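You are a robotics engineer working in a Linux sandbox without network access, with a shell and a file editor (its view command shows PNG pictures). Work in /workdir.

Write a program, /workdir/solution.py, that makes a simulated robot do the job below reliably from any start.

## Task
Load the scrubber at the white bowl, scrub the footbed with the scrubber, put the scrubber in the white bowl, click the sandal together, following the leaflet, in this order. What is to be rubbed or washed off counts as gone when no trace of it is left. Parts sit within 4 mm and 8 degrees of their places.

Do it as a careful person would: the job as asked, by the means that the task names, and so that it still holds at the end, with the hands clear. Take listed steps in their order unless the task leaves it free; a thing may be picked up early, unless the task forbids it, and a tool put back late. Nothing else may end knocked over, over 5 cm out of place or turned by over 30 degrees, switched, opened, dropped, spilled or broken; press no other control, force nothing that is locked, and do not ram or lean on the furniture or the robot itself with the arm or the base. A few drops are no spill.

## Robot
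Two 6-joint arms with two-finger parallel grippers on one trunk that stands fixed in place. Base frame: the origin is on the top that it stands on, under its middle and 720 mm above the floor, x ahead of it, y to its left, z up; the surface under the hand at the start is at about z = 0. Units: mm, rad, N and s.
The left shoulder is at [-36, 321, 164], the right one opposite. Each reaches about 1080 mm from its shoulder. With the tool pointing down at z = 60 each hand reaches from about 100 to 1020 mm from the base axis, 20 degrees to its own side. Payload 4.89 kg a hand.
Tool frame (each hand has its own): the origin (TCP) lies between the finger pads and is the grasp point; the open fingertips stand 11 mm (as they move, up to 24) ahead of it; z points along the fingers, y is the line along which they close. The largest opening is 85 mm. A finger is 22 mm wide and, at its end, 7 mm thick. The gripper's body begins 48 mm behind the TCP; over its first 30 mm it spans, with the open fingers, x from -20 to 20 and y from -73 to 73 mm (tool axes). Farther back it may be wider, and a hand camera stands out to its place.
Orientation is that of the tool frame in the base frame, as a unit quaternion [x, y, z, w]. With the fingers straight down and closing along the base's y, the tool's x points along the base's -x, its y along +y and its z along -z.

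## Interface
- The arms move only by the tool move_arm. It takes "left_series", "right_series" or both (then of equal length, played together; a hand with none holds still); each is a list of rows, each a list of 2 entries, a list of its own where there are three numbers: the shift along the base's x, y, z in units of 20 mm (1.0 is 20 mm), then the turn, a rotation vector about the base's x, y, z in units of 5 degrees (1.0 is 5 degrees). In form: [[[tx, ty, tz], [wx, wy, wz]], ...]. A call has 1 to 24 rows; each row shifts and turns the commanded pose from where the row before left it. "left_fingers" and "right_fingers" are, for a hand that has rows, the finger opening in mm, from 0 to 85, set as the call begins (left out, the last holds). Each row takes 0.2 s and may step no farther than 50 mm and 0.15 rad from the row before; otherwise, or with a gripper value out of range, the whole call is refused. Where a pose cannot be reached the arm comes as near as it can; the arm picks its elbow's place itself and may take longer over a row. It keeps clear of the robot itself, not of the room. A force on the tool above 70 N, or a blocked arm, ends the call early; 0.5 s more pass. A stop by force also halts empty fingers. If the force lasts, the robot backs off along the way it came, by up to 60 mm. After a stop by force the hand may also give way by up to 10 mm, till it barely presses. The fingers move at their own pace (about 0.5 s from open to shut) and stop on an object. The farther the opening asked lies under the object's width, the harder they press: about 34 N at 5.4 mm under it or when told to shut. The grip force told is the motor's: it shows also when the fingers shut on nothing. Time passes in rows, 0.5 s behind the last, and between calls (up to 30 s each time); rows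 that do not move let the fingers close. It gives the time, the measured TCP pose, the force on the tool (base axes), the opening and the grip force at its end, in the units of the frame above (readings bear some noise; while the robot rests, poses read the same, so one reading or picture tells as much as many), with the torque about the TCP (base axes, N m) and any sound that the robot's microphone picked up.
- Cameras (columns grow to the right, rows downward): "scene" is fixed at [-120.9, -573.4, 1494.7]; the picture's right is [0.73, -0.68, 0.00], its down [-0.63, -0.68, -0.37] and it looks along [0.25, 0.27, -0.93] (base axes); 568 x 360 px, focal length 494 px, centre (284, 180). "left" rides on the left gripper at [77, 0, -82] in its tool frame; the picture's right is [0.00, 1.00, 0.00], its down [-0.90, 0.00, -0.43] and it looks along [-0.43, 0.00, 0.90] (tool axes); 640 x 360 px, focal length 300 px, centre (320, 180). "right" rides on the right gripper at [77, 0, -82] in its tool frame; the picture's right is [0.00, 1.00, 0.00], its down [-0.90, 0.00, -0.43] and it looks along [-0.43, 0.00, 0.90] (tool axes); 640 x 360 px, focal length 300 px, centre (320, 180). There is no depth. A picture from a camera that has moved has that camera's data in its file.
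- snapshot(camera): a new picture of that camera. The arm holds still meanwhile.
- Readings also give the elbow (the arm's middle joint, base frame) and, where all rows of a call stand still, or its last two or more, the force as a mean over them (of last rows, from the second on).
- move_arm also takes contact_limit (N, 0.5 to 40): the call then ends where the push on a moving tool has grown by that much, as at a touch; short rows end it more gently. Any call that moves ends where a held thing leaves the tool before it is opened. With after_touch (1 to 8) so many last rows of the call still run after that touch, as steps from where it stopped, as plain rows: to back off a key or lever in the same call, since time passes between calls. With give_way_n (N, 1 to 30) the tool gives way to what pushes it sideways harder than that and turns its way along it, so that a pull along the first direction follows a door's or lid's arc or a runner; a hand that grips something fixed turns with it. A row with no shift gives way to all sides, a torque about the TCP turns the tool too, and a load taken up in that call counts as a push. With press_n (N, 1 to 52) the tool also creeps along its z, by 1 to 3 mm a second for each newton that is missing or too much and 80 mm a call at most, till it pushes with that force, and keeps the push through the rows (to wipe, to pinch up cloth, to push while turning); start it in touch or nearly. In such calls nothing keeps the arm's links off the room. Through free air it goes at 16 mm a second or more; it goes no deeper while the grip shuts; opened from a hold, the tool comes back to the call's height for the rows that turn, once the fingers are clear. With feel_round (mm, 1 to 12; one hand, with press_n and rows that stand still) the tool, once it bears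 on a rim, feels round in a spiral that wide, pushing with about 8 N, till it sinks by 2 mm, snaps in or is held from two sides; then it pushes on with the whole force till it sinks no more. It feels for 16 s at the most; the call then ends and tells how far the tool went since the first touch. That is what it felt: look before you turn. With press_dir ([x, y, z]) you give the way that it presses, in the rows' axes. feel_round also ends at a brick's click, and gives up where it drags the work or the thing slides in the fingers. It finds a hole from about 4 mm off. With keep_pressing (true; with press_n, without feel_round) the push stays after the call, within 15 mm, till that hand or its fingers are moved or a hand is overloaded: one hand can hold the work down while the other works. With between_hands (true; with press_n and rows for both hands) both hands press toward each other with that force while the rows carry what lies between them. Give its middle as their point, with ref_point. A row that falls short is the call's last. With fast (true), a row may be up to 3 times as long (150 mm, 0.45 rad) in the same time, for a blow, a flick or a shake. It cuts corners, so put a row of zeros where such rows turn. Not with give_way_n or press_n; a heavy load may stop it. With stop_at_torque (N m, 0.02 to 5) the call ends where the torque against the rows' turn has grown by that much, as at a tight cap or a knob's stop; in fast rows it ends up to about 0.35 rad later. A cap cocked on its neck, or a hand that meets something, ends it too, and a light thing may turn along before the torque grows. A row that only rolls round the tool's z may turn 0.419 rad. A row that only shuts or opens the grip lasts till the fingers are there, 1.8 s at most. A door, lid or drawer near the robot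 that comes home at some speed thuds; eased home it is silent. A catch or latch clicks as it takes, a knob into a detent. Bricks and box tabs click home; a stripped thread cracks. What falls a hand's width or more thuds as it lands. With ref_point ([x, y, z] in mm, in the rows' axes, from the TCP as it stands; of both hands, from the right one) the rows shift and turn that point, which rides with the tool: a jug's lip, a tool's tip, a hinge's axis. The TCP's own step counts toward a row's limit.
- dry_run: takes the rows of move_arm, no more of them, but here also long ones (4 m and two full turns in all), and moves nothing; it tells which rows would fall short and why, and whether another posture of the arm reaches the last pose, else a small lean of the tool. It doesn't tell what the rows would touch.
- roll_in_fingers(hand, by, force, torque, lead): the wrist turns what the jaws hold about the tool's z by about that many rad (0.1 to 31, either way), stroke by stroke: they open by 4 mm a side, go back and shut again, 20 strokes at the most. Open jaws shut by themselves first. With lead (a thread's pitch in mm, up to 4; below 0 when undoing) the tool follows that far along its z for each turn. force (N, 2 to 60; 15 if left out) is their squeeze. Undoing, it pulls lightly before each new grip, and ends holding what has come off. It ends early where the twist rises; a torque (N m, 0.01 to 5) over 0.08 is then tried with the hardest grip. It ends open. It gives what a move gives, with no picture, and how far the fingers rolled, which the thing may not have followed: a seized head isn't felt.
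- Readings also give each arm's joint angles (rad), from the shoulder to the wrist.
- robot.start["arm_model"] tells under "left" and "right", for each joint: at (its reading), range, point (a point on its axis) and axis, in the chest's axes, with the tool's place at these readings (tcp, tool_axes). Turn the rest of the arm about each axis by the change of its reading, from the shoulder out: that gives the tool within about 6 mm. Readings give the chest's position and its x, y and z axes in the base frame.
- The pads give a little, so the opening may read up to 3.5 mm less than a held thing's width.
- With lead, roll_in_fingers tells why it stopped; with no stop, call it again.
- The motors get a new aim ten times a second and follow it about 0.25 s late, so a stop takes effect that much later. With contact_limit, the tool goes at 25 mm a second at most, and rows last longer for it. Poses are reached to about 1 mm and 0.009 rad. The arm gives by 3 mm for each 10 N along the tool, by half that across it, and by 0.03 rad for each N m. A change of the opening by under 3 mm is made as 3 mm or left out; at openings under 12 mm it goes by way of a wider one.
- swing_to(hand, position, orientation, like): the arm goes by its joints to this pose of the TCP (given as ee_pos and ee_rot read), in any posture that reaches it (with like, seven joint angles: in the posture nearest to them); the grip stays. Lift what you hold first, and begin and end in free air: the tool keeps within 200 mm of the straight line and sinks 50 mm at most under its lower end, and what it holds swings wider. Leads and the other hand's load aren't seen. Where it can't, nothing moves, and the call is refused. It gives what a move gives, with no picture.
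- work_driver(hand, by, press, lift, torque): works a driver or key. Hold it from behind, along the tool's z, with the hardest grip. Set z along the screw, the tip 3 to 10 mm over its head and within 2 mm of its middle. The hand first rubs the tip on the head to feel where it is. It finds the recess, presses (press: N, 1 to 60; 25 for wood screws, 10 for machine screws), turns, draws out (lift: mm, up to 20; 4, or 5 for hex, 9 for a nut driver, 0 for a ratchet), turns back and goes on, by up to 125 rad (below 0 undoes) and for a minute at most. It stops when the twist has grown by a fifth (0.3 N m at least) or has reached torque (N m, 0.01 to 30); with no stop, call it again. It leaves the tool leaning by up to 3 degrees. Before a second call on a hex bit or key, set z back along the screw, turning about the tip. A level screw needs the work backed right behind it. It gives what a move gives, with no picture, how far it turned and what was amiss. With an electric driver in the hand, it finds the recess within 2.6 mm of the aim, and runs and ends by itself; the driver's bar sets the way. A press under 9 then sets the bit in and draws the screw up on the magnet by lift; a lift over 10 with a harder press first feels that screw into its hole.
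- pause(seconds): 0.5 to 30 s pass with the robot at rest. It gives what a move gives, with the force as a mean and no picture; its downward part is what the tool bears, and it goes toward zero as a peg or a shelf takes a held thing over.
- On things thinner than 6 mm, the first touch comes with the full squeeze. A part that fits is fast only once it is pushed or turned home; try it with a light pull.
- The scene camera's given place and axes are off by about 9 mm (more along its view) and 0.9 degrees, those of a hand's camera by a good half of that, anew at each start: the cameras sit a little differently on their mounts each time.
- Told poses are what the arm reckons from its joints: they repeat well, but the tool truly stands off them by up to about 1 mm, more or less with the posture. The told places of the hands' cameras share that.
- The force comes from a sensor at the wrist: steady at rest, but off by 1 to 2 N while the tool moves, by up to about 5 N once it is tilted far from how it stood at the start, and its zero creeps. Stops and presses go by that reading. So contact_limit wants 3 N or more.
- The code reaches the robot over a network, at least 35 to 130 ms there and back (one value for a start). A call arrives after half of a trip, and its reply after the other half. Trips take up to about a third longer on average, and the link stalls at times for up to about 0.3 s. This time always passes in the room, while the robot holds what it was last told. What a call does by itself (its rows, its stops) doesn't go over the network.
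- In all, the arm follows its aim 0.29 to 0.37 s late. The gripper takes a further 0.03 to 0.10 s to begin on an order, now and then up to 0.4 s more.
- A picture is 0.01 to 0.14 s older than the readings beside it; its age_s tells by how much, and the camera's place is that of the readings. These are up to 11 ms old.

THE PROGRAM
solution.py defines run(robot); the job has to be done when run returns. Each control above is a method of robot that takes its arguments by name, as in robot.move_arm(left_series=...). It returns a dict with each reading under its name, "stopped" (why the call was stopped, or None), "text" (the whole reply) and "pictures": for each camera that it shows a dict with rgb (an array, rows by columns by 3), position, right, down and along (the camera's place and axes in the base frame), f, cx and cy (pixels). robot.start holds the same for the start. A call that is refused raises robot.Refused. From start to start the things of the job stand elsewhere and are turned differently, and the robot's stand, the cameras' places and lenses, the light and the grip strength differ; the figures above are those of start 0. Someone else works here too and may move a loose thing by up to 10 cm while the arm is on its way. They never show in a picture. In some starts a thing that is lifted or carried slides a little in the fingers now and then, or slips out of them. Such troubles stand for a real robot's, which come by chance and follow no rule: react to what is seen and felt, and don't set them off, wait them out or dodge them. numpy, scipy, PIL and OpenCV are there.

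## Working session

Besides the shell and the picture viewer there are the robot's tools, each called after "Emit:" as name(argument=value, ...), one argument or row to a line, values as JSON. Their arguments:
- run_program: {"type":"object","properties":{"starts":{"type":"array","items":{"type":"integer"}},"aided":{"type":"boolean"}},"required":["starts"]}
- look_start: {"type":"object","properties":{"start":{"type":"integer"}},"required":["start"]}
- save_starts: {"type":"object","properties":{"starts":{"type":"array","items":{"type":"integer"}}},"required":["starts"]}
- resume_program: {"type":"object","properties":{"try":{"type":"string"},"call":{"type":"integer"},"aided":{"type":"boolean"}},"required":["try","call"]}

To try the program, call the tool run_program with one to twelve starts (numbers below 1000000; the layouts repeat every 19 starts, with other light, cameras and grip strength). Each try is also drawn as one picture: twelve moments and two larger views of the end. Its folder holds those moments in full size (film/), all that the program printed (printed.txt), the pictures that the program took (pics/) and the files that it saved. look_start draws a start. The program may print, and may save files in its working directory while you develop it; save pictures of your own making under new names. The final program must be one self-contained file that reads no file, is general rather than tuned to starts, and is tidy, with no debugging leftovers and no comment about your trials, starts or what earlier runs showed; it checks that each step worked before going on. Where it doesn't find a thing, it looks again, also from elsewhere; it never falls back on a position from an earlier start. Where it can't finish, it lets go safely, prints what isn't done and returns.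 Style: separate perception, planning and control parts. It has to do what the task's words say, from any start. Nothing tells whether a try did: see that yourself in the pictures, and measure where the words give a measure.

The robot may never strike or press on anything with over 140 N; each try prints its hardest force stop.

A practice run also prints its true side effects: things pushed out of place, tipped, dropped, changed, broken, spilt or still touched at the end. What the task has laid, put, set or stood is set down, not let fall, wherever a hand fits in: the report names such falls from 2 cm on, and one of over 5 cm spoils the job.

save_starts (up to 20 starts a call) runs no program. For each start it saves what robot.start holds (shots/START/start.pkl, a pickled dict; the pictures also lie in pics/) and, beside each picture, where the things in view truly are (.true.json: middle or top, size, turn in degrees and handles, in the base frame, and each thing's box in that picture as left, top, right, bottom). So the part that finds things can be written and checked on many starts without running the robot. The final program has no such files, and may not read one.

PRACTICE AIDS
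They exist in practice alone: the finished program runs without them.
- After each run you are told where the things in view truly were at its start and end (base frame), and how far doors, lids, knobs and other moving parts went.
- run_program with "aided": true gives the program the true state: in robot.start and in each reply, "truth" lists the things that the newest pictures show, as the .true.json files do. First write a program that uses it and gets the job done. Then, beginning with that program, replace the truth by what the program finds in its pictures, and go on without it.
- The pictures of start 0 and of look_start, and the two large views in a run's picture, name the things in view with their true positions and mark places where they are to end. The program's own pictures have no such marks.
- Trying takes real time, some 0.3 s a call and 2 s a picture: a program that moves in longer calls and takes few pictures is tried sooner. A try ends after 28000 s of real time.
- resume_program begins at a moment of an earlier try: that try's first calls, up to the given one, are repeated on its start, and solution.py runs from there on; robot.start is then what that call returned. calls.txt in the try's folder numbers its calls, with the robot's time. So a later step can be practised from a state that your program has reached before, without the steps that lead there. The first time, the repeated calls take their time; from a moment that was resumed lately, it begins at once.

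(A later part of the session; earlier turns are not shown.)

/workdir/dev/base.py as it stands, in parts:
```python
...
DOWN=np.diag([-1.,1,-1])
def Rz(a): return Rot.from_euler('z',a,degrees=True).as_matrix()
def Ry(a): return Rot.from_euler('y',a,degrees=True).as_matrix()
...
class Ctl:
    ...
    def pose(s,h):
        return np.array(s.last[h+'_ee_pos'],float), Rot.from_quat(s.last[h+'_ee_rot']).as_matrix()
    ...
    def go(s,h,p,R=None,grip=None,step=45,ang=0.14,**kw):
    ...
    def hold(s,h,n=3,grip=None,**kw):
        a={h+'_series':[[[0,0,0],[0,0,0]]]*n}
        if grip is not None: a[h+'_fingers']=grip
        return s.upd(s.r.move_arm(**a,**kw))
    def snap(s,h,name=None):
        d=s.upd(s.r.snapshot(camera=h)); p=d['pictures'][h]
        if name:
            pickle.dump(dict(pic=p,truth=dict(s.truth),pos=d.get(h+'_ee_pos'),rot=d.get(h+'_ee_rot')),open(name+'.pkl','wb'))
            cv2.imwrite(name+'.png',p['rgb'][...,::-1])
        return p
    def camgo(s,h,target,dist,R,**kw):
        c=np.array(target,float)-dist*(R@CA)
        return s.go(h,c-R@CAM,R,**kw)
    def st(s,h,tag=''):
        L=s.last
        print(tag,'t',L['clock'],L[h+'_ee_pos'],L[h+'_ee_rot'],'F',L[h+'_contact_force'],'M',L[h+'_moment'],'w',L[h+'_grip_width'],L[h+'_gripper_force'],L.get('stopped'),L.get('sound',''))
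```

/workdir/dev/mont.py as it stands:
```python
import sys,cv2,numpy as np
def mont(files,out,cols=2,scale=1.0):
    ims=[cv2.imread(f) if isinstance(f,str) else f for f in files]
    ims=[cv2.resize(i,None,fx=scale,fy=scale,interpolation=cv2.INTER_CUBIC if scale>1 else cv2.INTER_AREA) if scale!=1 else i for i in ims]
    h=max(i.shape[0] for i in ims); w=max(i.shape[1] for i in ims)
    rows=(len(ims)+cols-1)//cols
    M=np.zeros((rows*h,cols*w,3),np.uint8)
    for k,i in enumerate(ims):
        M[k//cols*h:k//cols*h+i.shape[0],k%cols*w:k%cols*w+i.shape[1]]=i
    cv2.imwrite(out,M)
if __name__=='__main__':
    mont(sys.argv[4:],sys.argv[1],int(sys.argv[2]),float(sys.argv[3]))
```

```bash
cd /workdir/runs/003_start3; cut -c1-200 printed.txt | grep -v truth | head -30; python3 /workdir/dev/mont.py /workdir/v/a.png 3 1 bowl.png scrub.png bowl2.png sole0.png sole1.png sole2.png sole3.png sole4.png foot0.png;  python3 /workdir/dev/mont.py /workdir/v/b.png 3 1 foot1.png strap0.png pads.png buck.png strap1.png strap2.png
```

```text
bowl t 4.9 [296.2, 249.9, 186.8] [0.0, 0.991, -0.001, -0.137] F [-0.1, 0.1, 0.0] M [0.02, -0.04, -0.02] w 85.1 0.1 None 
scrub t 8.5 [237.1, 134.2, 103.0] [0.677, -0.673, -0.212, -0.211] F [-0.3, 0.9, 1.5] M [-0.28, -0.07, -0.01] w 85.1 0.2 None 
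{'name': 'white bowl', 'centre': [309.0, 303.0, 30.0], 'size': [110.0, 108.0, 59.0], 'yaw': -98.0, 'tilt': 0, 'foot_top_z': [0.0, 59.0]}
bowl2 t 13.8 [331.3, 303.4, 97.4] [0.0, 0.991, -0.001, -0.133] F [-0.1, 0.0, -0.1] M [0.02, -0.04, -0.04] w 85.1 0.2 None 
sole0 t 18.1 [242.9, -27.7, 77.5] [-0.406, 0.887, -0.093, -0.199] F [0.2, 0.2, -0.4] M [0.0, 0.04, -0.03] w 85.1 0.0 None 
sole1 t 19.5 [288.2, -69.7, 38.6] [-0.399, 0.889, -0.099, -0.2] F [-8.5, -2.2, 16.3] M [-0.24, -0.29, -0.2] w 84.4 0.0 None 
sole2 t 21.0 [200.9, 12.0, 30.5] [-0.411, 0.885, -0.083, -0.202] F [0.6, -2.3, 9.7] M [0.32, 0.29, -0.1] w 84.7 0.2 None 
sole3 t 23.1 [210.7, -62.6, 74.3] [-0.405, 0.899, 0.07, 0.153] F [0.1, 0.3, 0.9] M [-0.08, 0.03, 0.01] w 85.1 0.1 None 
sole4 t 26.5 [195.3, -31.7, 97.3] [0.345, 0.923, -0.061, 0.16] F [-0.2, -0.1, 0.5] M [0.06, 0.0, 0.01] w 85.1 0.2 None 
foot0 t 30.6 [289.1, -256.2, 146.6] [0.0, 0.998, 0.004, -0.061] F [-0.1, 0.4, 0.0] M [-0.04, -0.05, -0.02] w 85.1 0.1 None 
foot1 t 31.8 [289.3, -256.0, 147.0] [0.0, 0.998, 0.003, -0.061] F [-0.3, 0.3, 0.1] M [-0.02, -0.07, -0.02] w 85.1 0.0 None 
strap0 t 36.5 [390.0, -215.8, 92.8] [0.676, 0.674, -0.21, 0.212] F [-0.1, -0.6, -0.2] M [0.09, 0.02, -0.02] w 85.1 0.0 None 
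pads t 46.2 [409.6, -450.5, 73.4] [0.0, 0.991, 0.003, -0.133] F [0.1, -0.3, -0.5] M [0.03, 0.08, 0.01] w 85.1 0.1 None 
buck t 47.6 [385.4, -422.3, 36.0] [0.001, 0.996, -0.001, -0.091] F [0.6, -0.4, -0.3] M [0.06, 0.11, 0.0] w 85.1 0.1 None 
strap1 t 51.5 [414.7, -270.0, 99.3] [0.0, 0.991, -0.003, -0.135] F [-0.3, 0.0, -0.4] M [-0.03, 0.01, 0.0] w 85.1 0.0 None 
strap2 t 55.0 [390.0, -325.6, 83.2] [0.684, -0.683, -0.181, -0.181] F [-0.3, 0.5, 1.3] M [-0.13, 0.05, 0.04] w 85.1 0.1 None 
{'stopped': None, 'text': "right hand would fall short: row 1 (row 1: the arm would meet the robot's body; short by 51.0 mm and 0.0 rad; no clear posture reaches the last pose from here; it does with 
```

View /workdir/v/a.png

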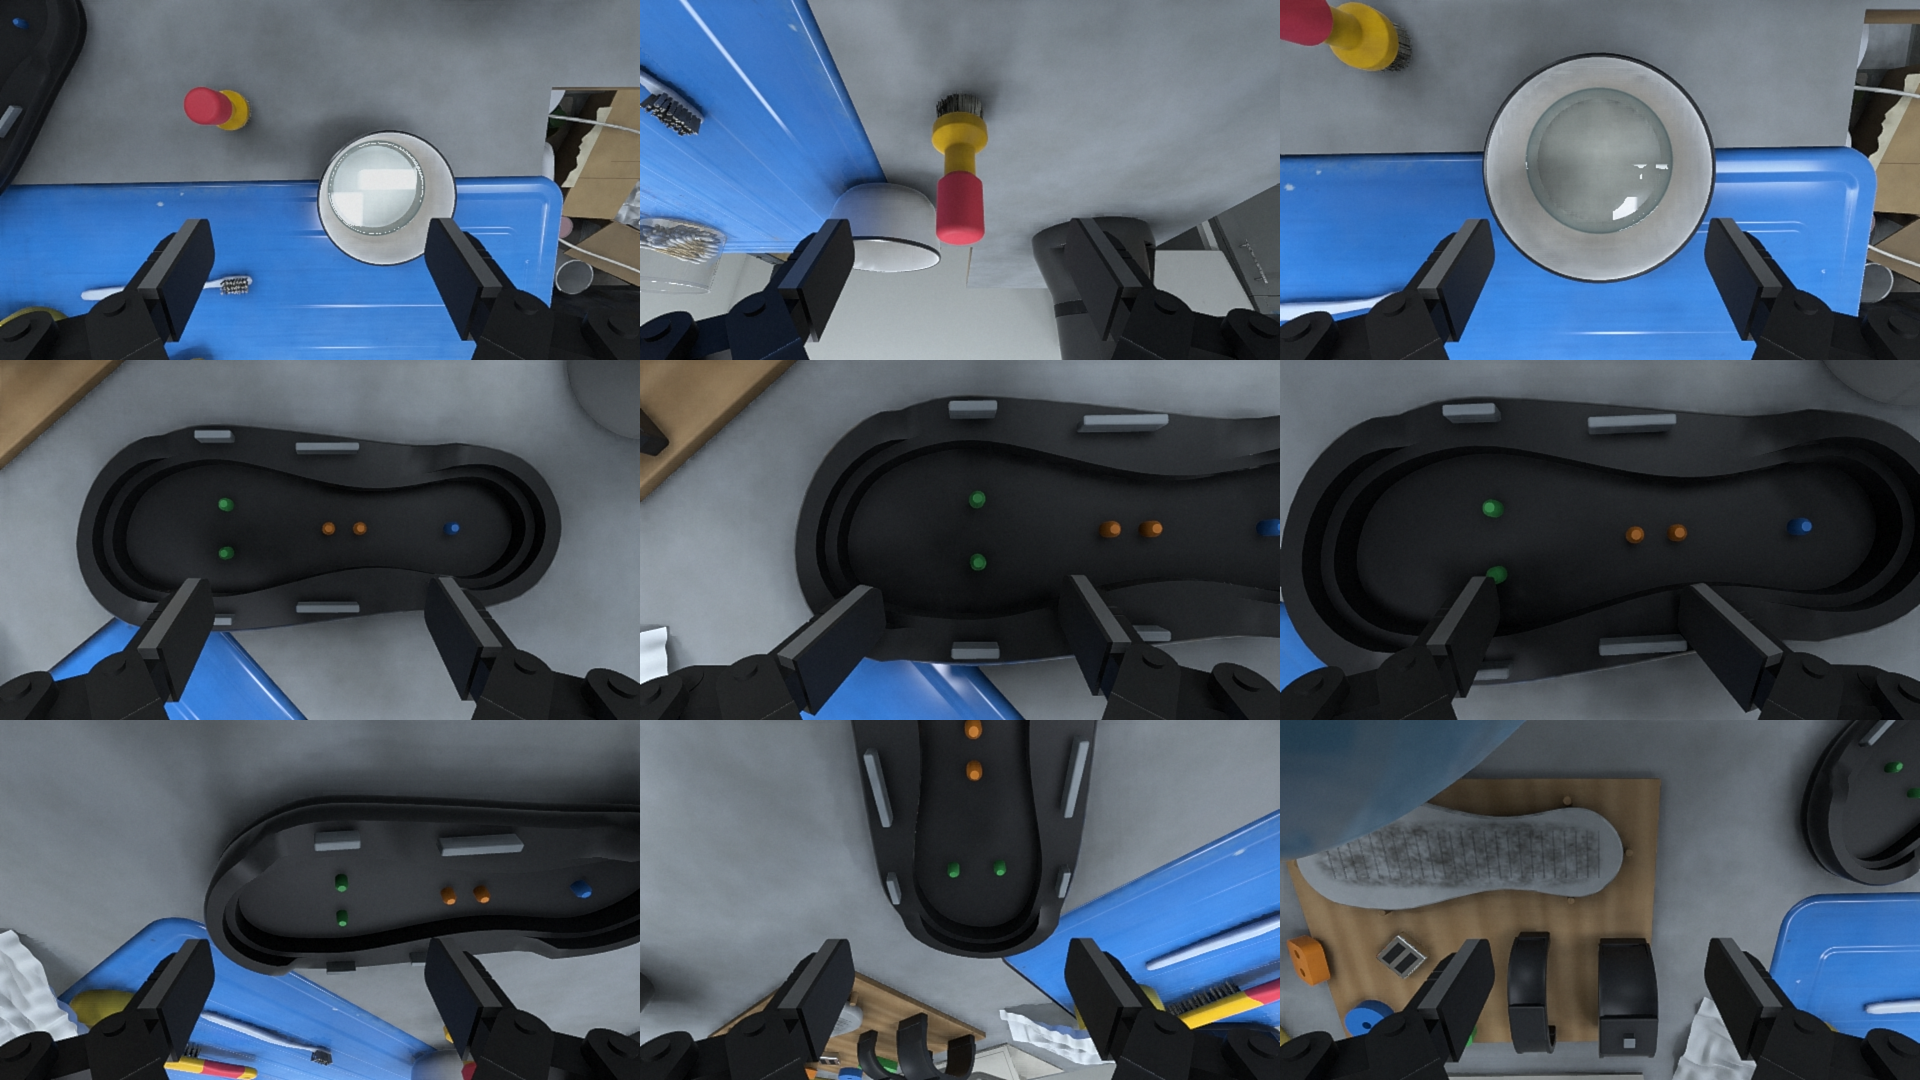

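View /workdir/v/b.png

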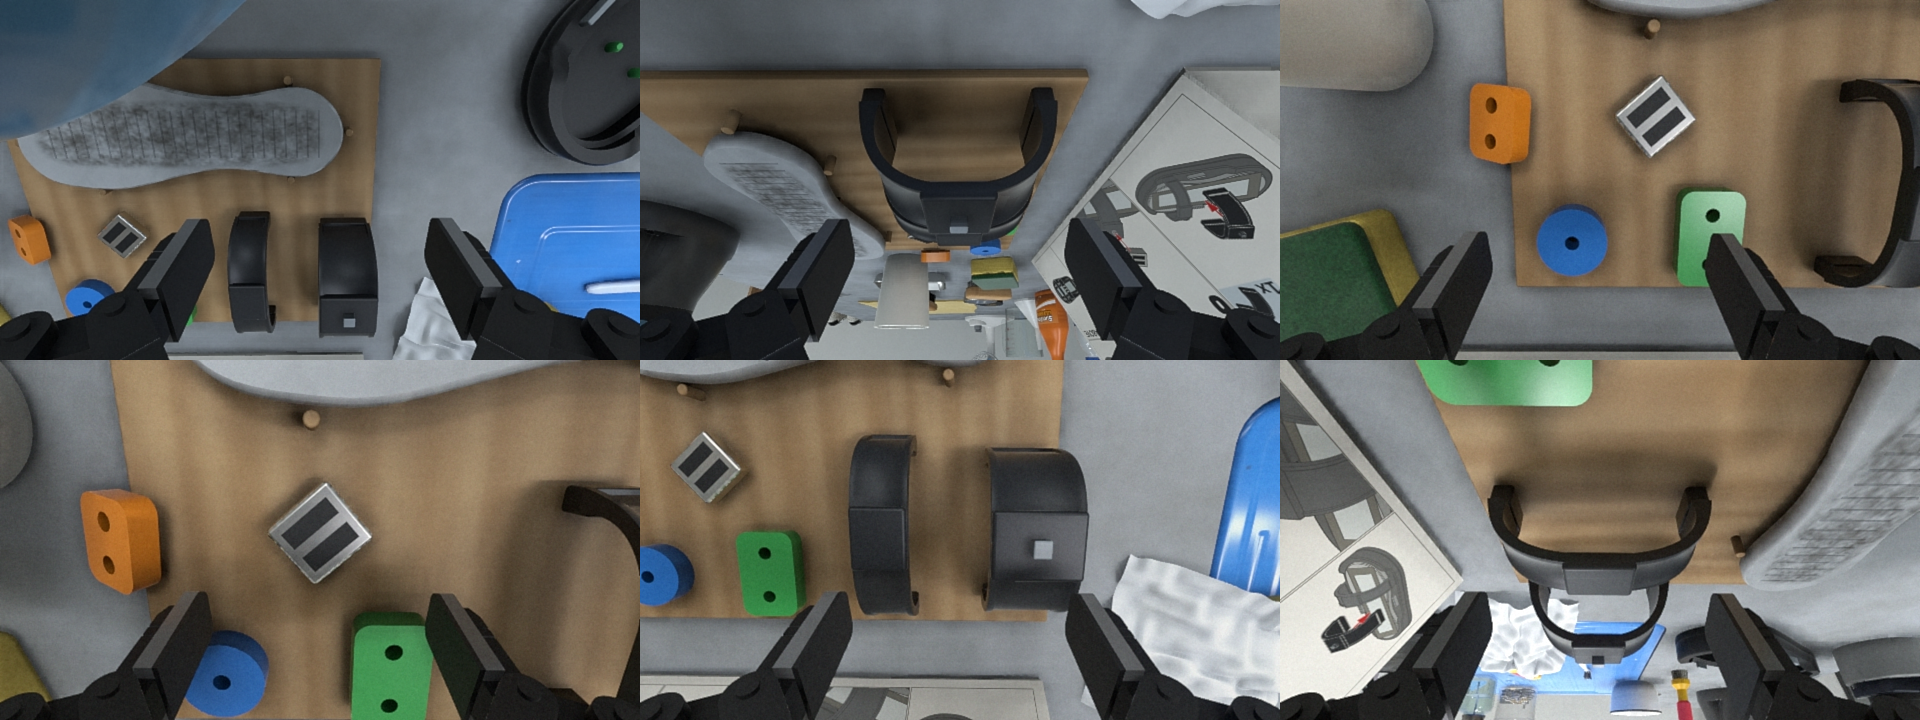

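```bash
cd /workdir; cat > solution.py <<'E'
import sys,os,re
sys.path.insert(0,'/workdir/dev')
from base import *
def look(c,h,name,tgt,dist,yaw,tilt):
    R=Rz(yaw)@Ry(25.46-tilt)@DOWN
    c.camgo(h,tgt,dist,R); c.hold(h,2); c.snap(h,name)
def rowto(p0,R0,p,R):
    return [list((np.array(p)-p0)/20),list(np.degrees(Rot.from_matrix(R@R0.T).as_rotvec())/5)]
def run(robot):
    c=Ctl(robot)
    c.go('left',[330,330,400])
    c.go('right',[380,-350,300])
    P=open('reach.txt','w')
    p0,R0=c.pose('right')
    for z in (25,92):
      for yaw in (0,90,-90,170):
        for ang in (-20,30):
            R=Rz(yaw)@DOWN; u=Rz(ang)@[1,0,0]; b=np.array([60,-420,z])
            rows=[rowto(p0,R0,b+u*330+[0,0,100],R),[[0,0,-5],[0,0,0]]]+[[list(-u*0.5),[0,0,0]]]*18
            t=robot.dry_run(right_series=rows)['text']
            m=re.search(r'rows? (\d+)',t)
            print(z,yaw,ang,'r first short',330-10*(int(m.group(1))-2) if m else None,t[:260],file=P)
    # commanded vs measured
    for i in range(4):
        c.go('right',[380,-350,300-i*20],DOWN); c.st('right','go')
    c.hold('right',3); c.st('right','hold')
    c.hold('right',3); c.st('right','hold')
    robot.move_arm(right_series=[[[0.02,0,0],[0,0,0]]]); c.hold('right',1); c.st('right','+0.4x')
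    k=0
    for tgt,dist,yaw,tilt in [([380,-350,10],260,0,25),([380,-350,10],330,0,0),([380,-300,10],260,45,25),([380,-300,10],260,90,25),([380,-300,10],260,90,0),([380,-300,10],260,135,25),([380,-300,10],260,45,45),([380,-380,10],260,-45,25),([380,-380,10],260,-90,25),([380,-380,10],260,-90,45),([450,-380,10],300,0,45),([400,-200,10],300,0,25)]:
        look(c,'right',f'cal{k}',tgt,dist,yaw,tilt); k+=1
    c.go('right',[330,-100,250],DOWN)
    s=np.array([221,-54,15.])
    for dist,yaw,tilt in [(200,49,0),(200,49,30),(200,0,25),(200,-41,25),(200,-41,50),(200,-90,25),(220,100,25),(220,139,45),(200,49,55)]:
        look(c,'right',f'cal{k}',s,dist,yaw,tilt); c.st('right'); k+=1
    c.go('right',[330,-100,250],DOWN)
    for g in (85,60,40,20,0):
        c.hold('right',4,grip=g); c.st('right'); c.snap('right',f'fing{g}')
E
```

```text
(no output)
```

Emit:
run_program(
  starts=[3],
  aided=true,
)

```text
start 3: the program ran to its end; ended at 102 s after 101 calls; force stops 0; side effects: none; picture: runs/004_start3/film.png
truly, at the start (base frame, mm): scrubber middle [237.0, 172.0, 43.0], turned -71.0 degrees; footbed middle [267.0, -356.0, 22.0], turned -90.0 degrees; black sandal sole middle [221.0, -54.0, 15.0], turned -41.0 degrees; blue heel pad middle [422.0, -465.0, 14.0], turned -90.0 degrees; orange arch pad middle [359.0, -503.0, 13.0], turned -6.0 degrees; green ball pad middle [420.0, -390.0, 14.0], turned -90.0 degrees; wide strap middle [390.0, -235.0, 42.0], turned -90.0 degrees; narrow strap middle [390.0, -310.0, 33.0], turned -90.0 degrees; silver buckle middle [355.0, -422.0, 13.0], turned -49.0 degrees; green screw cap middle [620.0, -610.0, 165.0], turned -90.0 degrees; sandal leaflet middle [590.0, -390.0, 120.0], turned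 -90.0 degrees; cream brush cup middle [310.0, -570.0, 48.0], turned -90.0 degrees; shoe soap bottle middle [620.0, -610.0, 85.0], turned -90.0 degrees; sponge middle [450.0, -610.0, 16.0]; blue screw cap middle [630.0, -720.0, 145.0], turned -90.0 degrees; white wipe middle [475.0, -91.0, 30.0], its own corners [[470.0, -13.0, 26.0], [408.0, -155.0, 2.0], [522.0, -179.0, 0.0], [494.0, -19.0, 24.0]], 58% lying open
truly, at the end (base frame, mm): scrubber middle [237.0, 172.0, 43.0], turned -71.0 degrees; footbed middle [267.0, -356.0, 22.0], turned -90.0 degrees; black sandal sole middle [221.0, -54.0, 15.0], turned -41.0 degrees; blue heel pad middle [422.0, -465.0, 14.0], turned -90.0 degrees; orange arch pad middle [359.0, -503.0, 13.0], turned -6.0 degrees; green ball pad middle [420.0, -390.0, 14.0], turned -90.0 degrees; wide strap middle [390.0, -235.0, 42.0], turned -90.0 degrees; narrow strap middle [390.0, -310.0, 33.0], turned -90.0 degrees; silver buckle middle [355.0, -422.0, 13.0], turned -49.0 degrees; white wipe middle [475.0, -91.0, 30.0], its own corners [[470.0, -13.0, 26.0], [408.0, -155.0, 2.0], [522.0, -179.0, 0.0], [494.0, -19.0, 24.0]], 58% lying open; yellow tape roll middle [480.0, -48.0, 15.0], turned -50.0 degrees; pale blue toothbrush middle [415.0, 91.0, 7.0], turned 95.0 degrees; yellow hand brush middle [520.0, 62.0, 12.0], turned -73.0 degrees; sandal board middle [335.0, -355.0, 11.0], turned -90.0 degrees; black left sandal middle [642.0, -18.0, 40.0], turned 45.0 degrees; sandal leaflet middle [590.0, -390.0, 120.0], turned -90.0 degrees
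truly, parts that move: steel pump dish slides from 0 (shut) to 6 (open) mm: -0 at the start, -0 to -0 on the way, -0 at the end
go t 7.4 [380.4, -350.4, 300.5] [0.0, 1.0, 0.0, 0.0] F [0.6, 0.3, -0.3] M [-0.05, 0.12, 0.0] w 85.1 0.0 None 
go t 8.4 [379.8, -350.0, 279.4] [0.0, 1.0, 0.0, 0.0] F [-0.2, 0.4, 0.3] M [-0.06, -0.01, 0.01] w 85.1 0.1 None 
go t 9.3 [379.9, -349.9, 261.0] [0.0, 1.0, 0.0, 0.0] F [0.1, 0.4, 0.6] M [-0.05, 0.05, 0.02] w 85.1 0.1 None 
go t 10.3 [380.2, -349.9, 239.9] [0.0, 1.0, 0.0, 0.0] F [0.8, 0.2, 0.1] M [-0.01, 0.14, 0.03] w 85.1 0.1 None 
hold t 11.7 [380.2, -349.9, 239.7] [0.0, 1.0, 0.0, 0.0] F [0.5, 0.0, 0.1] M [0.01, 0.09, 0.03] w 85.1 0.1 None 
hold t 13.1 [380.2, -349.9, 239.7] [0.0, 1.0, 0.0, 0.0] F [0.5, -0.1, -0.1] M [0.02, 0.09, 0.02] w 85.1 0.1 None 
+0.4x t 15.1 [380.9, -350.3, 239.8] [0.0, 1.0, 0.0, 0.0] F [0.7, -0.2, 0.2] M [0.02, 0.12, 0.02] w 85.1 0.0 None 
 t 61.6 [243.7, -28.0, 107.8] [-0.403, 0.889, -0.089, -0.2] F [0.3, -0.3, -0.7] M [-0.03, 0.09, -0.06] w 85.1 0.1 None 
 t 64.5 [210.4, -66.7, 112.5] [-0.413, 0.91, 0.015, 0.034] F [0.1, 0.7, 0.0] M [-0.09, 0.04, 0.02] w 85.1 0.0 None 
 t 68.1 [212.4, -53.8, 113.8] [-0.002, 1.0, 0.0, -0.004] F [0.3, 0.1, -0.3] M [-0.02, 0.05, 0.01] w 85.1 0.2 None 
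 t 71.4 [215.1, -48.9, 113.6] [0.349, 0.937, 0.001, -0.004] F [0.0, -0.3, 0.0] M [0.03, 0.01, 0.01] w 85.1 0.1 None 
 t 74.3 [183.3, -20.8, 101.5] [0.343, 0.915, -0.074, 0.2] F [0.6, 0.9, -0.5] M [-0.15, 0.01, -0.08] w 85.1 0.1 None 
 t 77.9 [221.4, -46.4, 113.4] [0.708, 0.706, 0.002, -0.003] F [-0.1, 0.7, -0.7] M [-0.11, 0.01, 0.0] w 85.1 0.0 None 
 t 81.2 [222.5, -53.3, 117.1] [0.901, 0.433, 0.003, -0.003] F [0.6, 0.4, 0.1] M [-0.08, 0.12, 0.01] w 85.1 0.1 None 
 t 83.6 [223.3, -53.7, 117.0] [0.903, 0.429, 0.002, -0.003] F [0.3, 0.2, -0.2] M [-0.05, 0.07, 0.0] w 85.1 0.1 None 
 t 90.3 [185.7, -95.4, 97.2] [-0.341, 0.905, 0.103, 0.233] F [-0.3, 1.2, 1.2] M [-0.19, 0.04, -0.02] w 85.1 0.1 None 
 t 94.2 [330.0, -100.2, 249.4] [-0.002, 1.0, 0.003, 0.0] F [0.2, 0.2, -0.2] M [-0.04, 0.07, 0.0] w 85.1 0.0 None 
 t 96.2 [329.9, -100.2, 249.3] [-0.002, 1.0, 0.003, 0.0] F [0.4, 0.1, -0.3] M [-0.02, 0.09, 0.0] w 60.0 0.0 None 
 t 98.2 [329.9, -100.2, 249.3] [-0.002, 1.0, 0.003, 0.0] F [0.2, -0.1, -0.1] M [-0.01, 0.05, 0.0] w 40.1 0.0 None 
 t 100.1 [329.9, -100.2, 249.3] [-0.002, 1.0, 0.003, 0.0] F [0.0, 0.1, -0.3] M [-0.02, 0.03, 0.0] w 19.9 0.0 None 
 t 102.0 [329.9, -100.2, 249.3] [-0.002, 1.0, 0.003, 0.0] F [0.2, 0.3, -0.2] M [-0.06, 0.05, 0.0] w 0.0 24.6 None
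```

```bash
cd /workdir/runs/004_start3; cat reach.txt | cut -c1-300; head -30 calls.txt | cut -c1-150; cat > /workdir/dev/ba.py <<'E'
import sys,pickle,glob,cv2,numpy as np,itertools
from scipy.optimize import least_squares
from scipy.spatial.transform import Rotation as Rot
def load(f):
    d=pickle.load(open(f,'rb')); p=d['pic']
    M=np.array([p['right'],p['down'],p['along']],float).T
    U,_,Vt=np.linalg.svd(M); p['R']=U@Vt; p['c']=np.array(p['position'],float); p['tcp']=d['pos']; p['q']=d['rot']; p['truth']=d['truth']
    return p
def matches(V):
    sift=cv2.SIFT_create(contrastThreshold=0.02)
    F=[]
    for p in V:
        g=cv2.cvtColor(p['rgb'],cv2.COLOR_RGB2GRAY); m=np.full(g.shape,255,np.uint8); m[210:,:225]=0; m[210:,415:]=0
        k,d=sift.detectAndCompute(g,m); F.append((np.array([x.pt for x in k])-0.25,d))
    bf=cv2.BFMatcher(); out=[]
    for i,j in itertools.combinations(range(len(V)),2):
        for a,b in bf.knnMatch(F[i][1],F[j][1],k=2):
            if a.distance<0.7*b.distance: out.append((i,j,*F[i][0][a.queryIdx],*F[j][0][a.trainIdx]))
    return np.array(out)
def resid(x,V,M,per=False):
    Rs=np.array([p['R'] for p in V]); cs=np.array([p['c'] for p in V])
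    cs=cs+Rs@x[:3]; Rs=Rs@Rot.from_rotvec(x[3:6]/300).as_matrix()
    f=V[0]['f']+x[6]
    def ray(i,uv):
        n=(uv-[319.5+x[8],179.5+x[9]])/f; n=n*(1+x[7]/100*(n**2).sum(1,keepdims=True))
        d=np.einsum('nij,nj->ni',Rs[i],np.c_[n,np.ones(len(n))]); return d/np.linalg.norm(d,axis=1,keepdims=True)
    i=M[:,0].astype(int); j=M[:,1].astype(int)
    a=ray(i,M[:,2:4]); b=ray(j,M[:,4:6]); t=cs[j]-cs[i]
    n=np.cross(a,b); e=(n*t).sum(1); s=np.sqrt((np.cross(a,t)**2).sum(1)+(np.cross(b,t)**2).sum(1))
    return e/s*300
if __name__=='__main__':
    V=[load(f'cal{k}.pkl') for k in range(21)]
    for p in V[:3]:
        Rt=Rot.from_quat(p['q']).as_matrix(); print(Rt.T@(p['c']-p['tcp']),(Rt.T@p['R']).round(4).tolist(),p['f'],p['age_s'])
    M=matches(V); print(len(M))
    M=M[np.abs(resid(np.zeros(10),V,M))<15]
    for free in ([0,1,2,3,4,5],[0,1,2,3,4,5,6],[0,1,2,3,4,5,6,7],list(range(10))):
        def fun(y):
            x=np.zeros(10); x[free]=y; return resid(x,V,M)
        r=least_squares(fun,np.zeros(len(free)),loss='cauchy',f_scale=0.5)
        print(r.x.round(2),'med',np.median(np.abs(r.fun)).round(3),r.cost)
E
python3 /workdir/dev/ba.py
```

```text
25 0 -20 r first short 240 right hand would fall short: row 11, 12, 13, 14, 15, 16, 17, 18, 19, 20 (row 11: the arm would meet the robot's body; short by 11.0 mm and 0.0 rad; no clear posture reaches the last pose from here; it does with the tool turned by [0.0, 0.524, 0.0] rad about th
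25 0 30 r first short 240 right hand would fall short: row 11, 12, 13, 14, 15, 16, 17, 18, 19, 20 (row 11: the arm would meet the robot's body; short by 13.0 mm and 0.0 rad; no clear posture reaches the last pose from here; it does with the tool turned by [-0.367, 0.367, 0.0] rad about
25 90 -20 r first short 240 right hand would fall short: row 11, 12, 13, 14, 15, 16, 17, 18, 19, 20 (row 11: the arm would meet the robot's body; short by 10.0 mm and 0.0 rad; no clear posture reaches the last pose from here; it does with the tool turned by [0.0, 0.524, 0.0] rad about th
25 90 30 r first short 240 right hand would fall short: row 11, 12, 13, 14, 15, 16, 17, 18, 19, 20 (row 11: the arm would meet the robot's body; short by 11.0 mm and 0.0 rad; no clear posture reaches the last pose from here; it does with the tool turned by [-0.367, 0.367, 0.0] rad about
25 -90 -20 r first short 240 right hand would fall short: row 11, 12, 13, 14, 15, 16, 17, 18, 19, 20 (row 11: the arm would meet the robot's body; short by 13.0 mm and 0.0 rad; no clear posture reaches the last pose from here; it does with the tool turned by [0.0, 0.524, 0.0] rad about th
25 -90 30 r first short 240 right hand would fall short: row 11, 12, 13, 14, 15, 16, 17, 18, 19, 20 (row 11: the arm would meet the robot's body; short by 13.0 mm and 0.0 rad; no clear posture reaches the last pose from here; it does with the tool turned by [0.0, 0.524, 0.0] rad about th
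25 170 -20 r first short 340 right hand would fall short: row 1, 2, 3, 4, 5, 6, 7, 8, 9, 10, 11, 12, 13, 14, 15, 16, 17, 18, 19, 20 (row 1: joint 6 at its end (1 is at the shoulder); short by 49.0 mm and 0.576 rad; no clear posture reaches the last pose from here; it does with the tool tu
25 170 30 r first short 240 right hand would fall short: row 11, 12, 13, 14, 15, 16, 17, 18, 19, 20 (row 11: the arm would meet the robot's body; short by 11.0 mm and 0.0 rad; no clear posture reaches the last pose from here; it does with the tool turned by [-0.262, 0.052, 0.0] rad about
92 0 -20 r first short 200 right hand would fall short: row 15, 16, 17, 18, 19, 20 (row 15: the arm would meet the robot's body; short by 5.0 mm and 0.0 rad; no clear posture reaches the last pose from here; it does with the tool turned by [-0.367, 0.367, 0.0] rad about the base axes)
92 0 30 r first short 220 right hand would fall short: row 13, 14, 15, 16, 17, 18, 19, 20 (row 13: the arm would meet the robot's body; short by 4.0 mm and 0.0 rad; no clear posture reaches the last pose from here; it does with the tool turned by [-0.367, 0.367, 0.0] rad about the base
92 90 -20 r first short 190 right hand would fall short: row 16, 17, 18, 19, 20 (row 16: the arm would meet the robot's body; short by 5.0 mm and 0.0 rad; no clear posture reaches the last pose from here; it does with the tool turned by [0.0, 0.262, 0.0] rad about the base axes)
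92 90 30 r first short 200 right hand would fall short: row 15, 16, 17, 18, 19, 20 (row 15: the arm would meet the robot's body; short by 11.0 mm and 0.0 rad; no clear posture reaches the last pose from here; it does with the tool turned by [-0.367, -0.367, 0.0] rad about the base axes)
92 -90 -20 r first short 200 right hand would fall short: row 15, 16, 17, 18, 19, 20 (row 15: the arm would meet the robot's body; short by 11.0 mm and 0.0 rad; no clear posture reaches the last pose from here; it does with the tool turned by [0.0, 0.524, 0.0] rad about the base axes)
92 -90 30 r first short 200 right hand would fall short: row 15, 16, 17, 18, 19, 20 (row 15: the arm would meet the robot's body; short by 11.0 mm and 0.0 rad; no clear posture reaches the last pose from here; it does with the tool turned by [-0.524, 0.0, 0.0] rad about the base axes)
92 170 -20 r first short 340 right hand would fall short: row 1, 2, 3, 4, 5, 6, 7, 8, 9, 10, 11, 12, 13, 14, 15, 16, 17, 18, 19, 20 (row 1: joint 6 at its end (1 is at the shoulder); short by 42.0 mm and 0.576 rad; no clear posture reaches the last pose from here; it does with the tool tu
92 170 30 r first short 220 right hand would fall short: row 13, 14, 15, 16, 17, 18, 19, 20 (row 13: joint 6 at its end (1 is at the shoulder); short by 7.0 mm and 0.0 rad; no clear posture reaches the last pose from here; it does with the tool turned by [-0.262, 0.052, 0.0] rad about th
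1 2.5 s move_arm
2 4.1 s move_arm
3 4.3 s dry_run
4 4.4 s dry_run
5 4.5 s dry_run
6 4.7 s dry_run
7 4.8 s dry_run
8 5.0 s dry_run
9 5.1 s dry_run
10 5.3 s dry_run
11 5.4 s dry_run
12 5.5 s dry_run
13 5.7 s dry_run
14 5.8 s dry_run
15 6.0 s dry_run
16 6.1 s dry_run
17 6.2 s dry_run
18 6.4 s dry_run
19 7.4 s move_arm
20 8.4 s move_arm
21 9.3 s move_arm
22 10.3 s move_arm
23 11.7 s move_arm
24 13.1 s move_arm
25 14.1 s move_arm
26 15.1 s move_arm
27 16.2 s move_arm
28 17.4 s move_arm
29 17.6 s snapshot
30 19.2 s move_armTraceback (most recent call last):
  File "/workdir/dev/ba.py", line 34, in <module>
    Rt=Rot.from_quat(p['q']).as_matrix(); print(Rt.T@(p['c']-p['tcp']),(Rt.T@p['R']).round(4).tolist(),p['f'],p['age_s'])
       ~~~~~~~~~~~~~^^^^^^^^
  File "scipy/spatial/transform/_rotation.pyx", line 1012, in scipy.spatial.transform._rotation.Rotation.from_quat
  File "scipy/spatial/transform/_rotation.pyx", line 850, in scipy.spatial.transform._rotation.Rotation.__init__
ValueError: Expected `quat` to have shape (4,) or (N, 4), got ().
```

```bash
cd /workdir/runs/004_start3; sed -i "s/^    for p in V\[:3\]:/    for p in V[:0]:/" /workdir/dev/ba.py; python3 /workdir/dev/ba.py; for f in pics/0[0-9][0-9]_right.json; do cat $f; echo; done | tail -3; python3 /workdir/dev/mont.py /workdir/v/a.png 3 1 fing85.png fing40.png fing0.png
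```

```text
7417
[-0.19  1.11 -0.67 -2.12  0.94 -2.6 ] med 0.184 469.5995332354066
[-0.21  0.96 -1.12 -2.24  0.94 -2.54  0.79] med 0.183 468.0375003670392
[-0.19  0.99 -1.22 -2.21  0.92 -2.49  0.78 -0.08] med 0.183 467.8785620189608
[-0.21  1.02 -1.3  -2.36  0.86 -2.48  0.92 -0.08 -0.09  0.2 ] med 0.183 467.7414970607793
{"position": [105.7, 47.7, 144.2], "right": [0.6574, 0.7535, 0.0008], "down": [0.4825, -0.4218, 0.7677], "along": [0.5788, -0.5043, -0.6409], "f": 300.1, "cx": 320.0, "cy": 180.0, "age_s": 0.107}
{"position": [222.4, 30.4, 196.0], "right": [1.0, -0.0038, -0.0027], "down": [-0.0023, -0.9052, 0.4249], "along": [-0.0041, -0.4249, -0.9052], "f": 300.1, "cx": 320.0, "cy": 180.0, "age_s": 0.093}
{"position": [270.9, 6.4, 199.7], "right": [0.7802, -0.6256, -0.0034], "down": [-0.5652, -0.7072, 0.4247], "along": [-0.2681, -0.3294, -0.9053], "f": 300.1, "cx": 320.0, "cy": 180.0, "age_s": 0.093}
```

View /workdir/v/a.png

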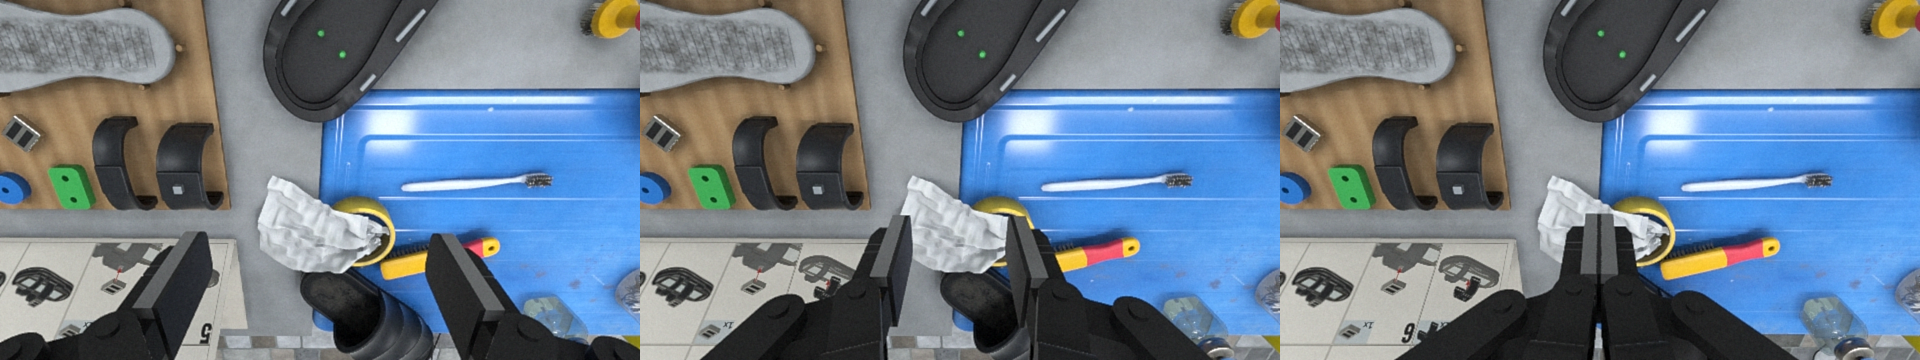

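```bash
cd /workdir; cat > dev/geo.py <<'E'
import sys,pickle,cv2,numpy as np
from scipy.spatial.transform import Rotation as Rot
from ba import load
from base import Rz,Ry,Rx
def fix(p,x):
    p=dict(p); p['c']=p['c']+p['R']@np.array(x[:3]); p['R']=p['R']@Rot.from_rotvec(np.array(x[3:6])/300).as_matrix(); return p
def proj(p,P):
    q=(np.asarray(P,float)-p['c'])@p['R']; return q[...,:2]/q[...,2:]*p['f']+[319.5,179.5]
def ray(p,uv):
    n=(np.asarray(uv,float)-[319.5,179.5])/p['f']; d=np.concatenate([n,np.ones(n.shape[:-1]+(1,))],-1)@p['R'].T
    return d/np.linalg.norm(d,axis=-1,keepdims=True)
def onz(p,uv,z):
    d=ray(p,uv); return p['c']+d*((z-p['c'][2])/d[...,2:])
def tri(obs):
    A=np.zeros((3,3)); b=np.zeros(3)
    for p,uv in obs:
        d=ray(p,uv); M=np.eye(3)-np.outer(d,d); A+=M; b+=M@p['c']
    X=np.linalg.solve(A,b); return X,[float(np.linalg.norm(proj(p,X)-uv).round(2)) for p,uv in obs]
def rect(p,o,u,v,ur,vr,s=4,gamma=1,grid=10):
    a=np.arange(ur[0],ur[1],1/s); b=np.arange(vr[1],vr[0],-1/s)
    P=np.array(o,float)+a[None,:,None]*np.array(u)+b[:,None,None]*np.array(v)
    q=proj(p,P).astype(np.float32)
    im=cv2.remap(p['rgb'][...,::-1],q[...,0],q[...,1],cv2.INTER_CUBIC)
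    im=(255*(im/255.)**gamma).astype(np.uint8).copy()
    if grid:
        for x in range(int(np.ceil(ur[0]/grid))*grid,ur[1],grid):
            for y in range(int(np.ceil(vr[0]/grid))*grid,vr[1],grid):
                cv2.circle(im,(int((x-ur[0])*s),int((vr[1]-y)*s)),1 if x%50 or y%50 else 3,(0,255,255) if x and y else (0,0,255),-1)
    return im
def boost(im,g=0.5,gain=1): return np.clip(255*(im/255.*gain)**g,0,255).astype(np.uint8)
E
cd runs/004_start3; python3 - <<'E'
import sys; sys.path.insert(0,'/workdir/dev')
from geo import *; from mont import mont
x=[-0.19,1.11,-0.67,-2.12,0.94,-2.6]
V=[fix(load(f'cal{k}.pkl'),x) for k in range(12,21)]
o=np.array([221,-54,0.]); u=Rz(-41)@[1,0,0]; v=Rz(-41)@[0,1,0]
ims=[rect(V[0],o+[0,0,22],u,v,(-135,135),(-65,65),6,0.5)]
a=[]
for k in (8,4):
    im=boost(V[k]['rgb'][...,::-1]); im=cv2.rotate(im,cv2.ROTATE_180)
    im=im[90:300,100:540] if k==8 else im[60:360,200:440]
    a.append(cv2.resize(im,None,fx=2.4,fy=2.4,interpolation=cv2.INTER_CUBIC))
cv2.imwrite('/workdir/v/a.png',ims[0]); 
H=max(i.shape[0] for i in a); cv2.imwrite('/workdir/v/b.png',np.hstack([np.pad(i,((0,H-i.shape[0]),(0,0),(0,0))) for i in a]))
E
```

```text
(no output)
```

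View /workdir/v/a.png

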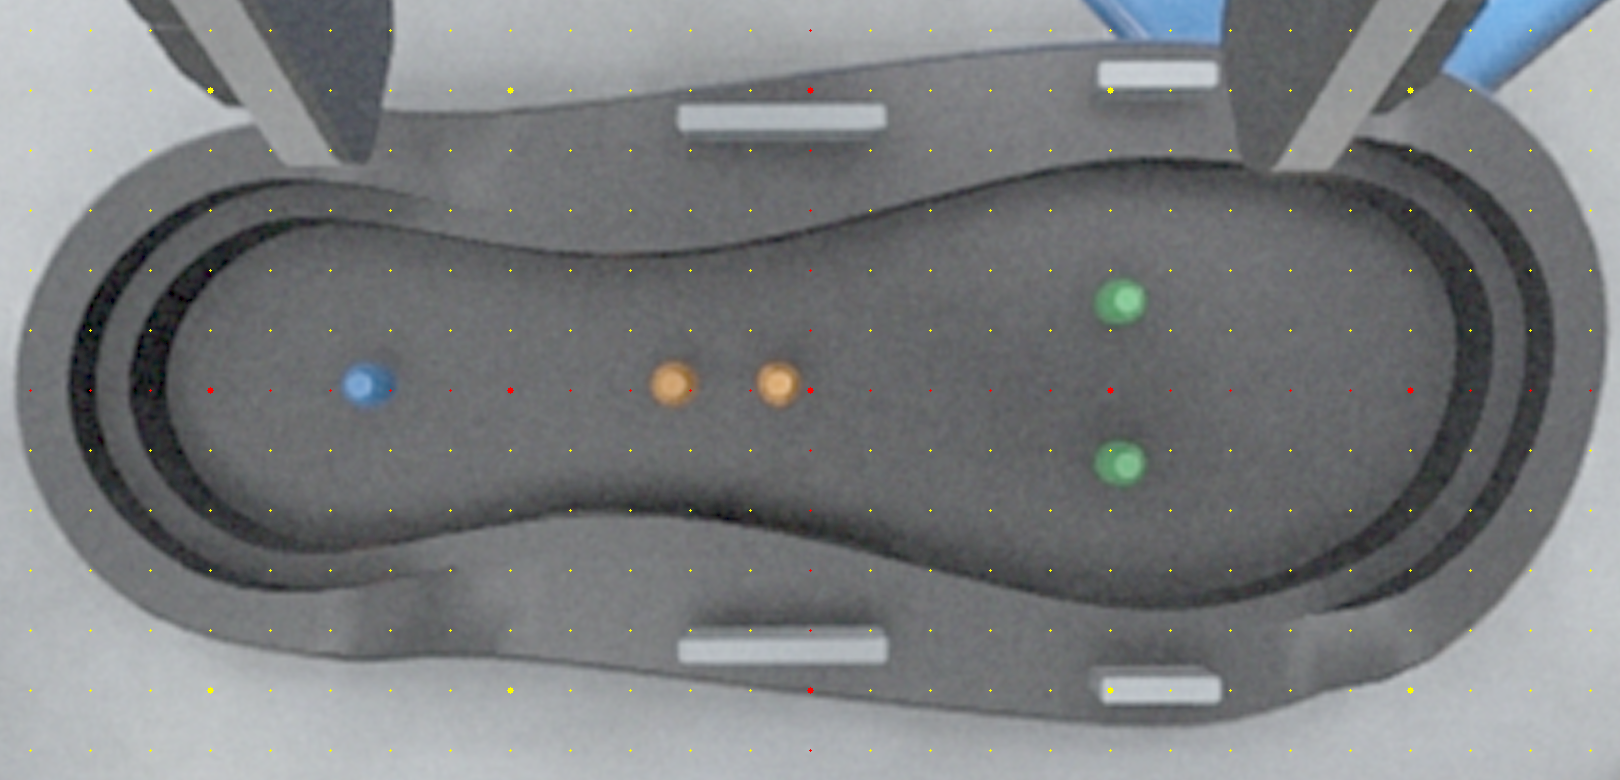

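View /workdir/v/b.png

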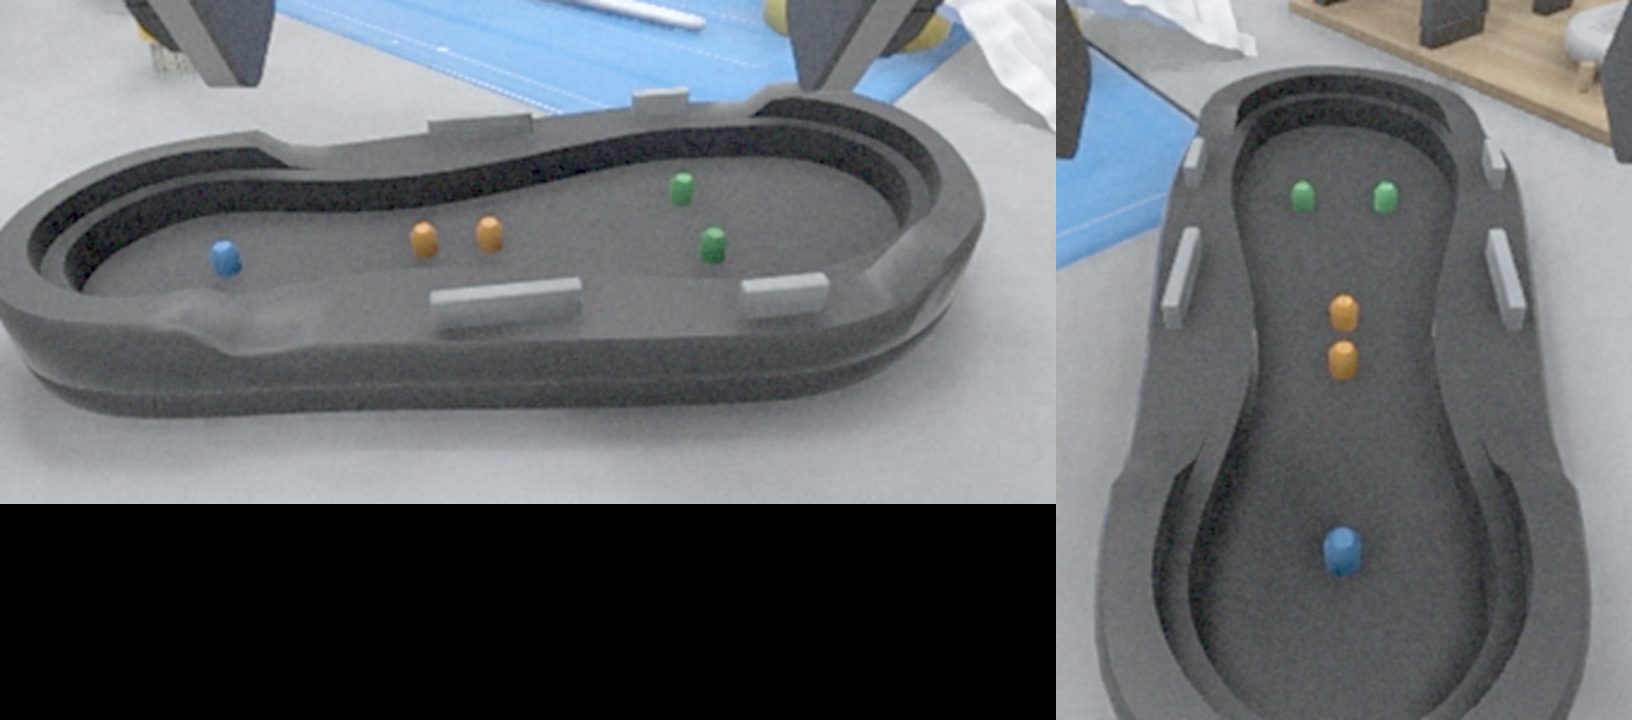

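```bash
cd /workdir/runs/004_start3; python3 - <<'E'
import sys; sys.path.insert(0,'/workdir/dev')
from geo import *; from mont import mont
x=[-0.19,1.11,-0.67,-2.12,0.94,-2.6]
V=[fix(load(f'cal{k}.pkl'),x) for k in range(12,21)]
o=np.array([221,-54,0.]); Rs=Rz(-41)
for nm,P in dict(b=(-78,0,15),o1=(-24,0,15),o2=(-6,0,15),g1=(54,14,15),g2=(54,-14,15),w1=(-5,44,26),w2=(-5,-44,26),n1=(57,51,26),n2=(57,-51,26)).items():
    obs=[]
    for p in V:
        uv=proj(p,o+Rs@P); im=p['rgb'].astype(float)
        if uv[1]>215 and (uv[0]<225 or uv[0]>415) or uv[1]<15 or uv[1]>340: continue
        s=(im.max(2)-im.min(2)) if nm[0] in 'bog' else im.mean(2)
        u,v=uv.round().astype(int); r=9 if nm[0] in 'bog' else 5
        thr=(np.percentile(s[v-r:v+r,u-r:u+r],90)+(8 if nm[0] in 'bog' else 35))/2*(0.8 if nm[0] in 'bog' else 0.9)
        n,lab,st,cen=cv2.connectedComponentsWithStats((s>thr).astype(np.uint8))
        l=lab[v,u]
        if l and st[l,4]<900: obs.append((p,cen[l]))
    X,e=tri(obs); print(nm,(Rs.T@(X-o)).round(2),e)
E
cd ../003_start3;  python3 - <<'E'
import sys; sys.path.insert(0,'/workdir/dev')
from geo import *; from mont import mont
x=[-0.19,1.11,-0.67,-2.12,0.94,-2.6]
def z(n,box,s=3,g=0.5):
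    im=cv2.imread(n+'.png')[box[1]:box[3],box[0]:box[2]]; return cv2.resize(boost(cv2.rotate(im,cv2.ROTATE_180),g),None,fx=s,fy=s,interpolation=cv2.INTER_CUBIC)
mont([z('strap0',(200,70,440,260)),z('strap2',(195,110,445,320))],'/workdir/v/a.png',2)
E
```

```text
b [-76.41   0.93  14.98] [0.21, 0.38, 0.24, 0.6, 0.54, 0.3, 0.15, 0.21, 0.03]
o1 [-23.47   1.11  15.03] [0.46, 0.41, 0.24, 0.49, 0.59, 0.36, 0.12, 0.36, 0.17]
o2 [-5.41  1.1  15.02] [0.33, 0.27, 0.12, 0.37, 0.24, 0.21, 0.01, 0.34, 0.24]
g1 [53.56 15.37 14.92] [0.2, 0.22, 0.28, 0.11, 0.32, 0.12, 0.1, 0.31, 0.12]
g2 [ 53.65 -12.55  14.92] [0.29, 0.55, 0.36, 0.42, 0.48, 0.11, 0.11, 0.2, 0.28]
w1 [-4.8  43.96 29.23] [0.85, 0.48, 0.52, 0.45, 0.24, 0.39]
w2 [ -3.95 -41.48  29.59] [0.17, 0.47, 0.53]
n1 [55.59 50.62 29.6 ] [0.12, 0.56, 0.16, 0.04, 0.62]
n2 [ 55.84 -47.85  30.34] [0.05, 0.04]
```

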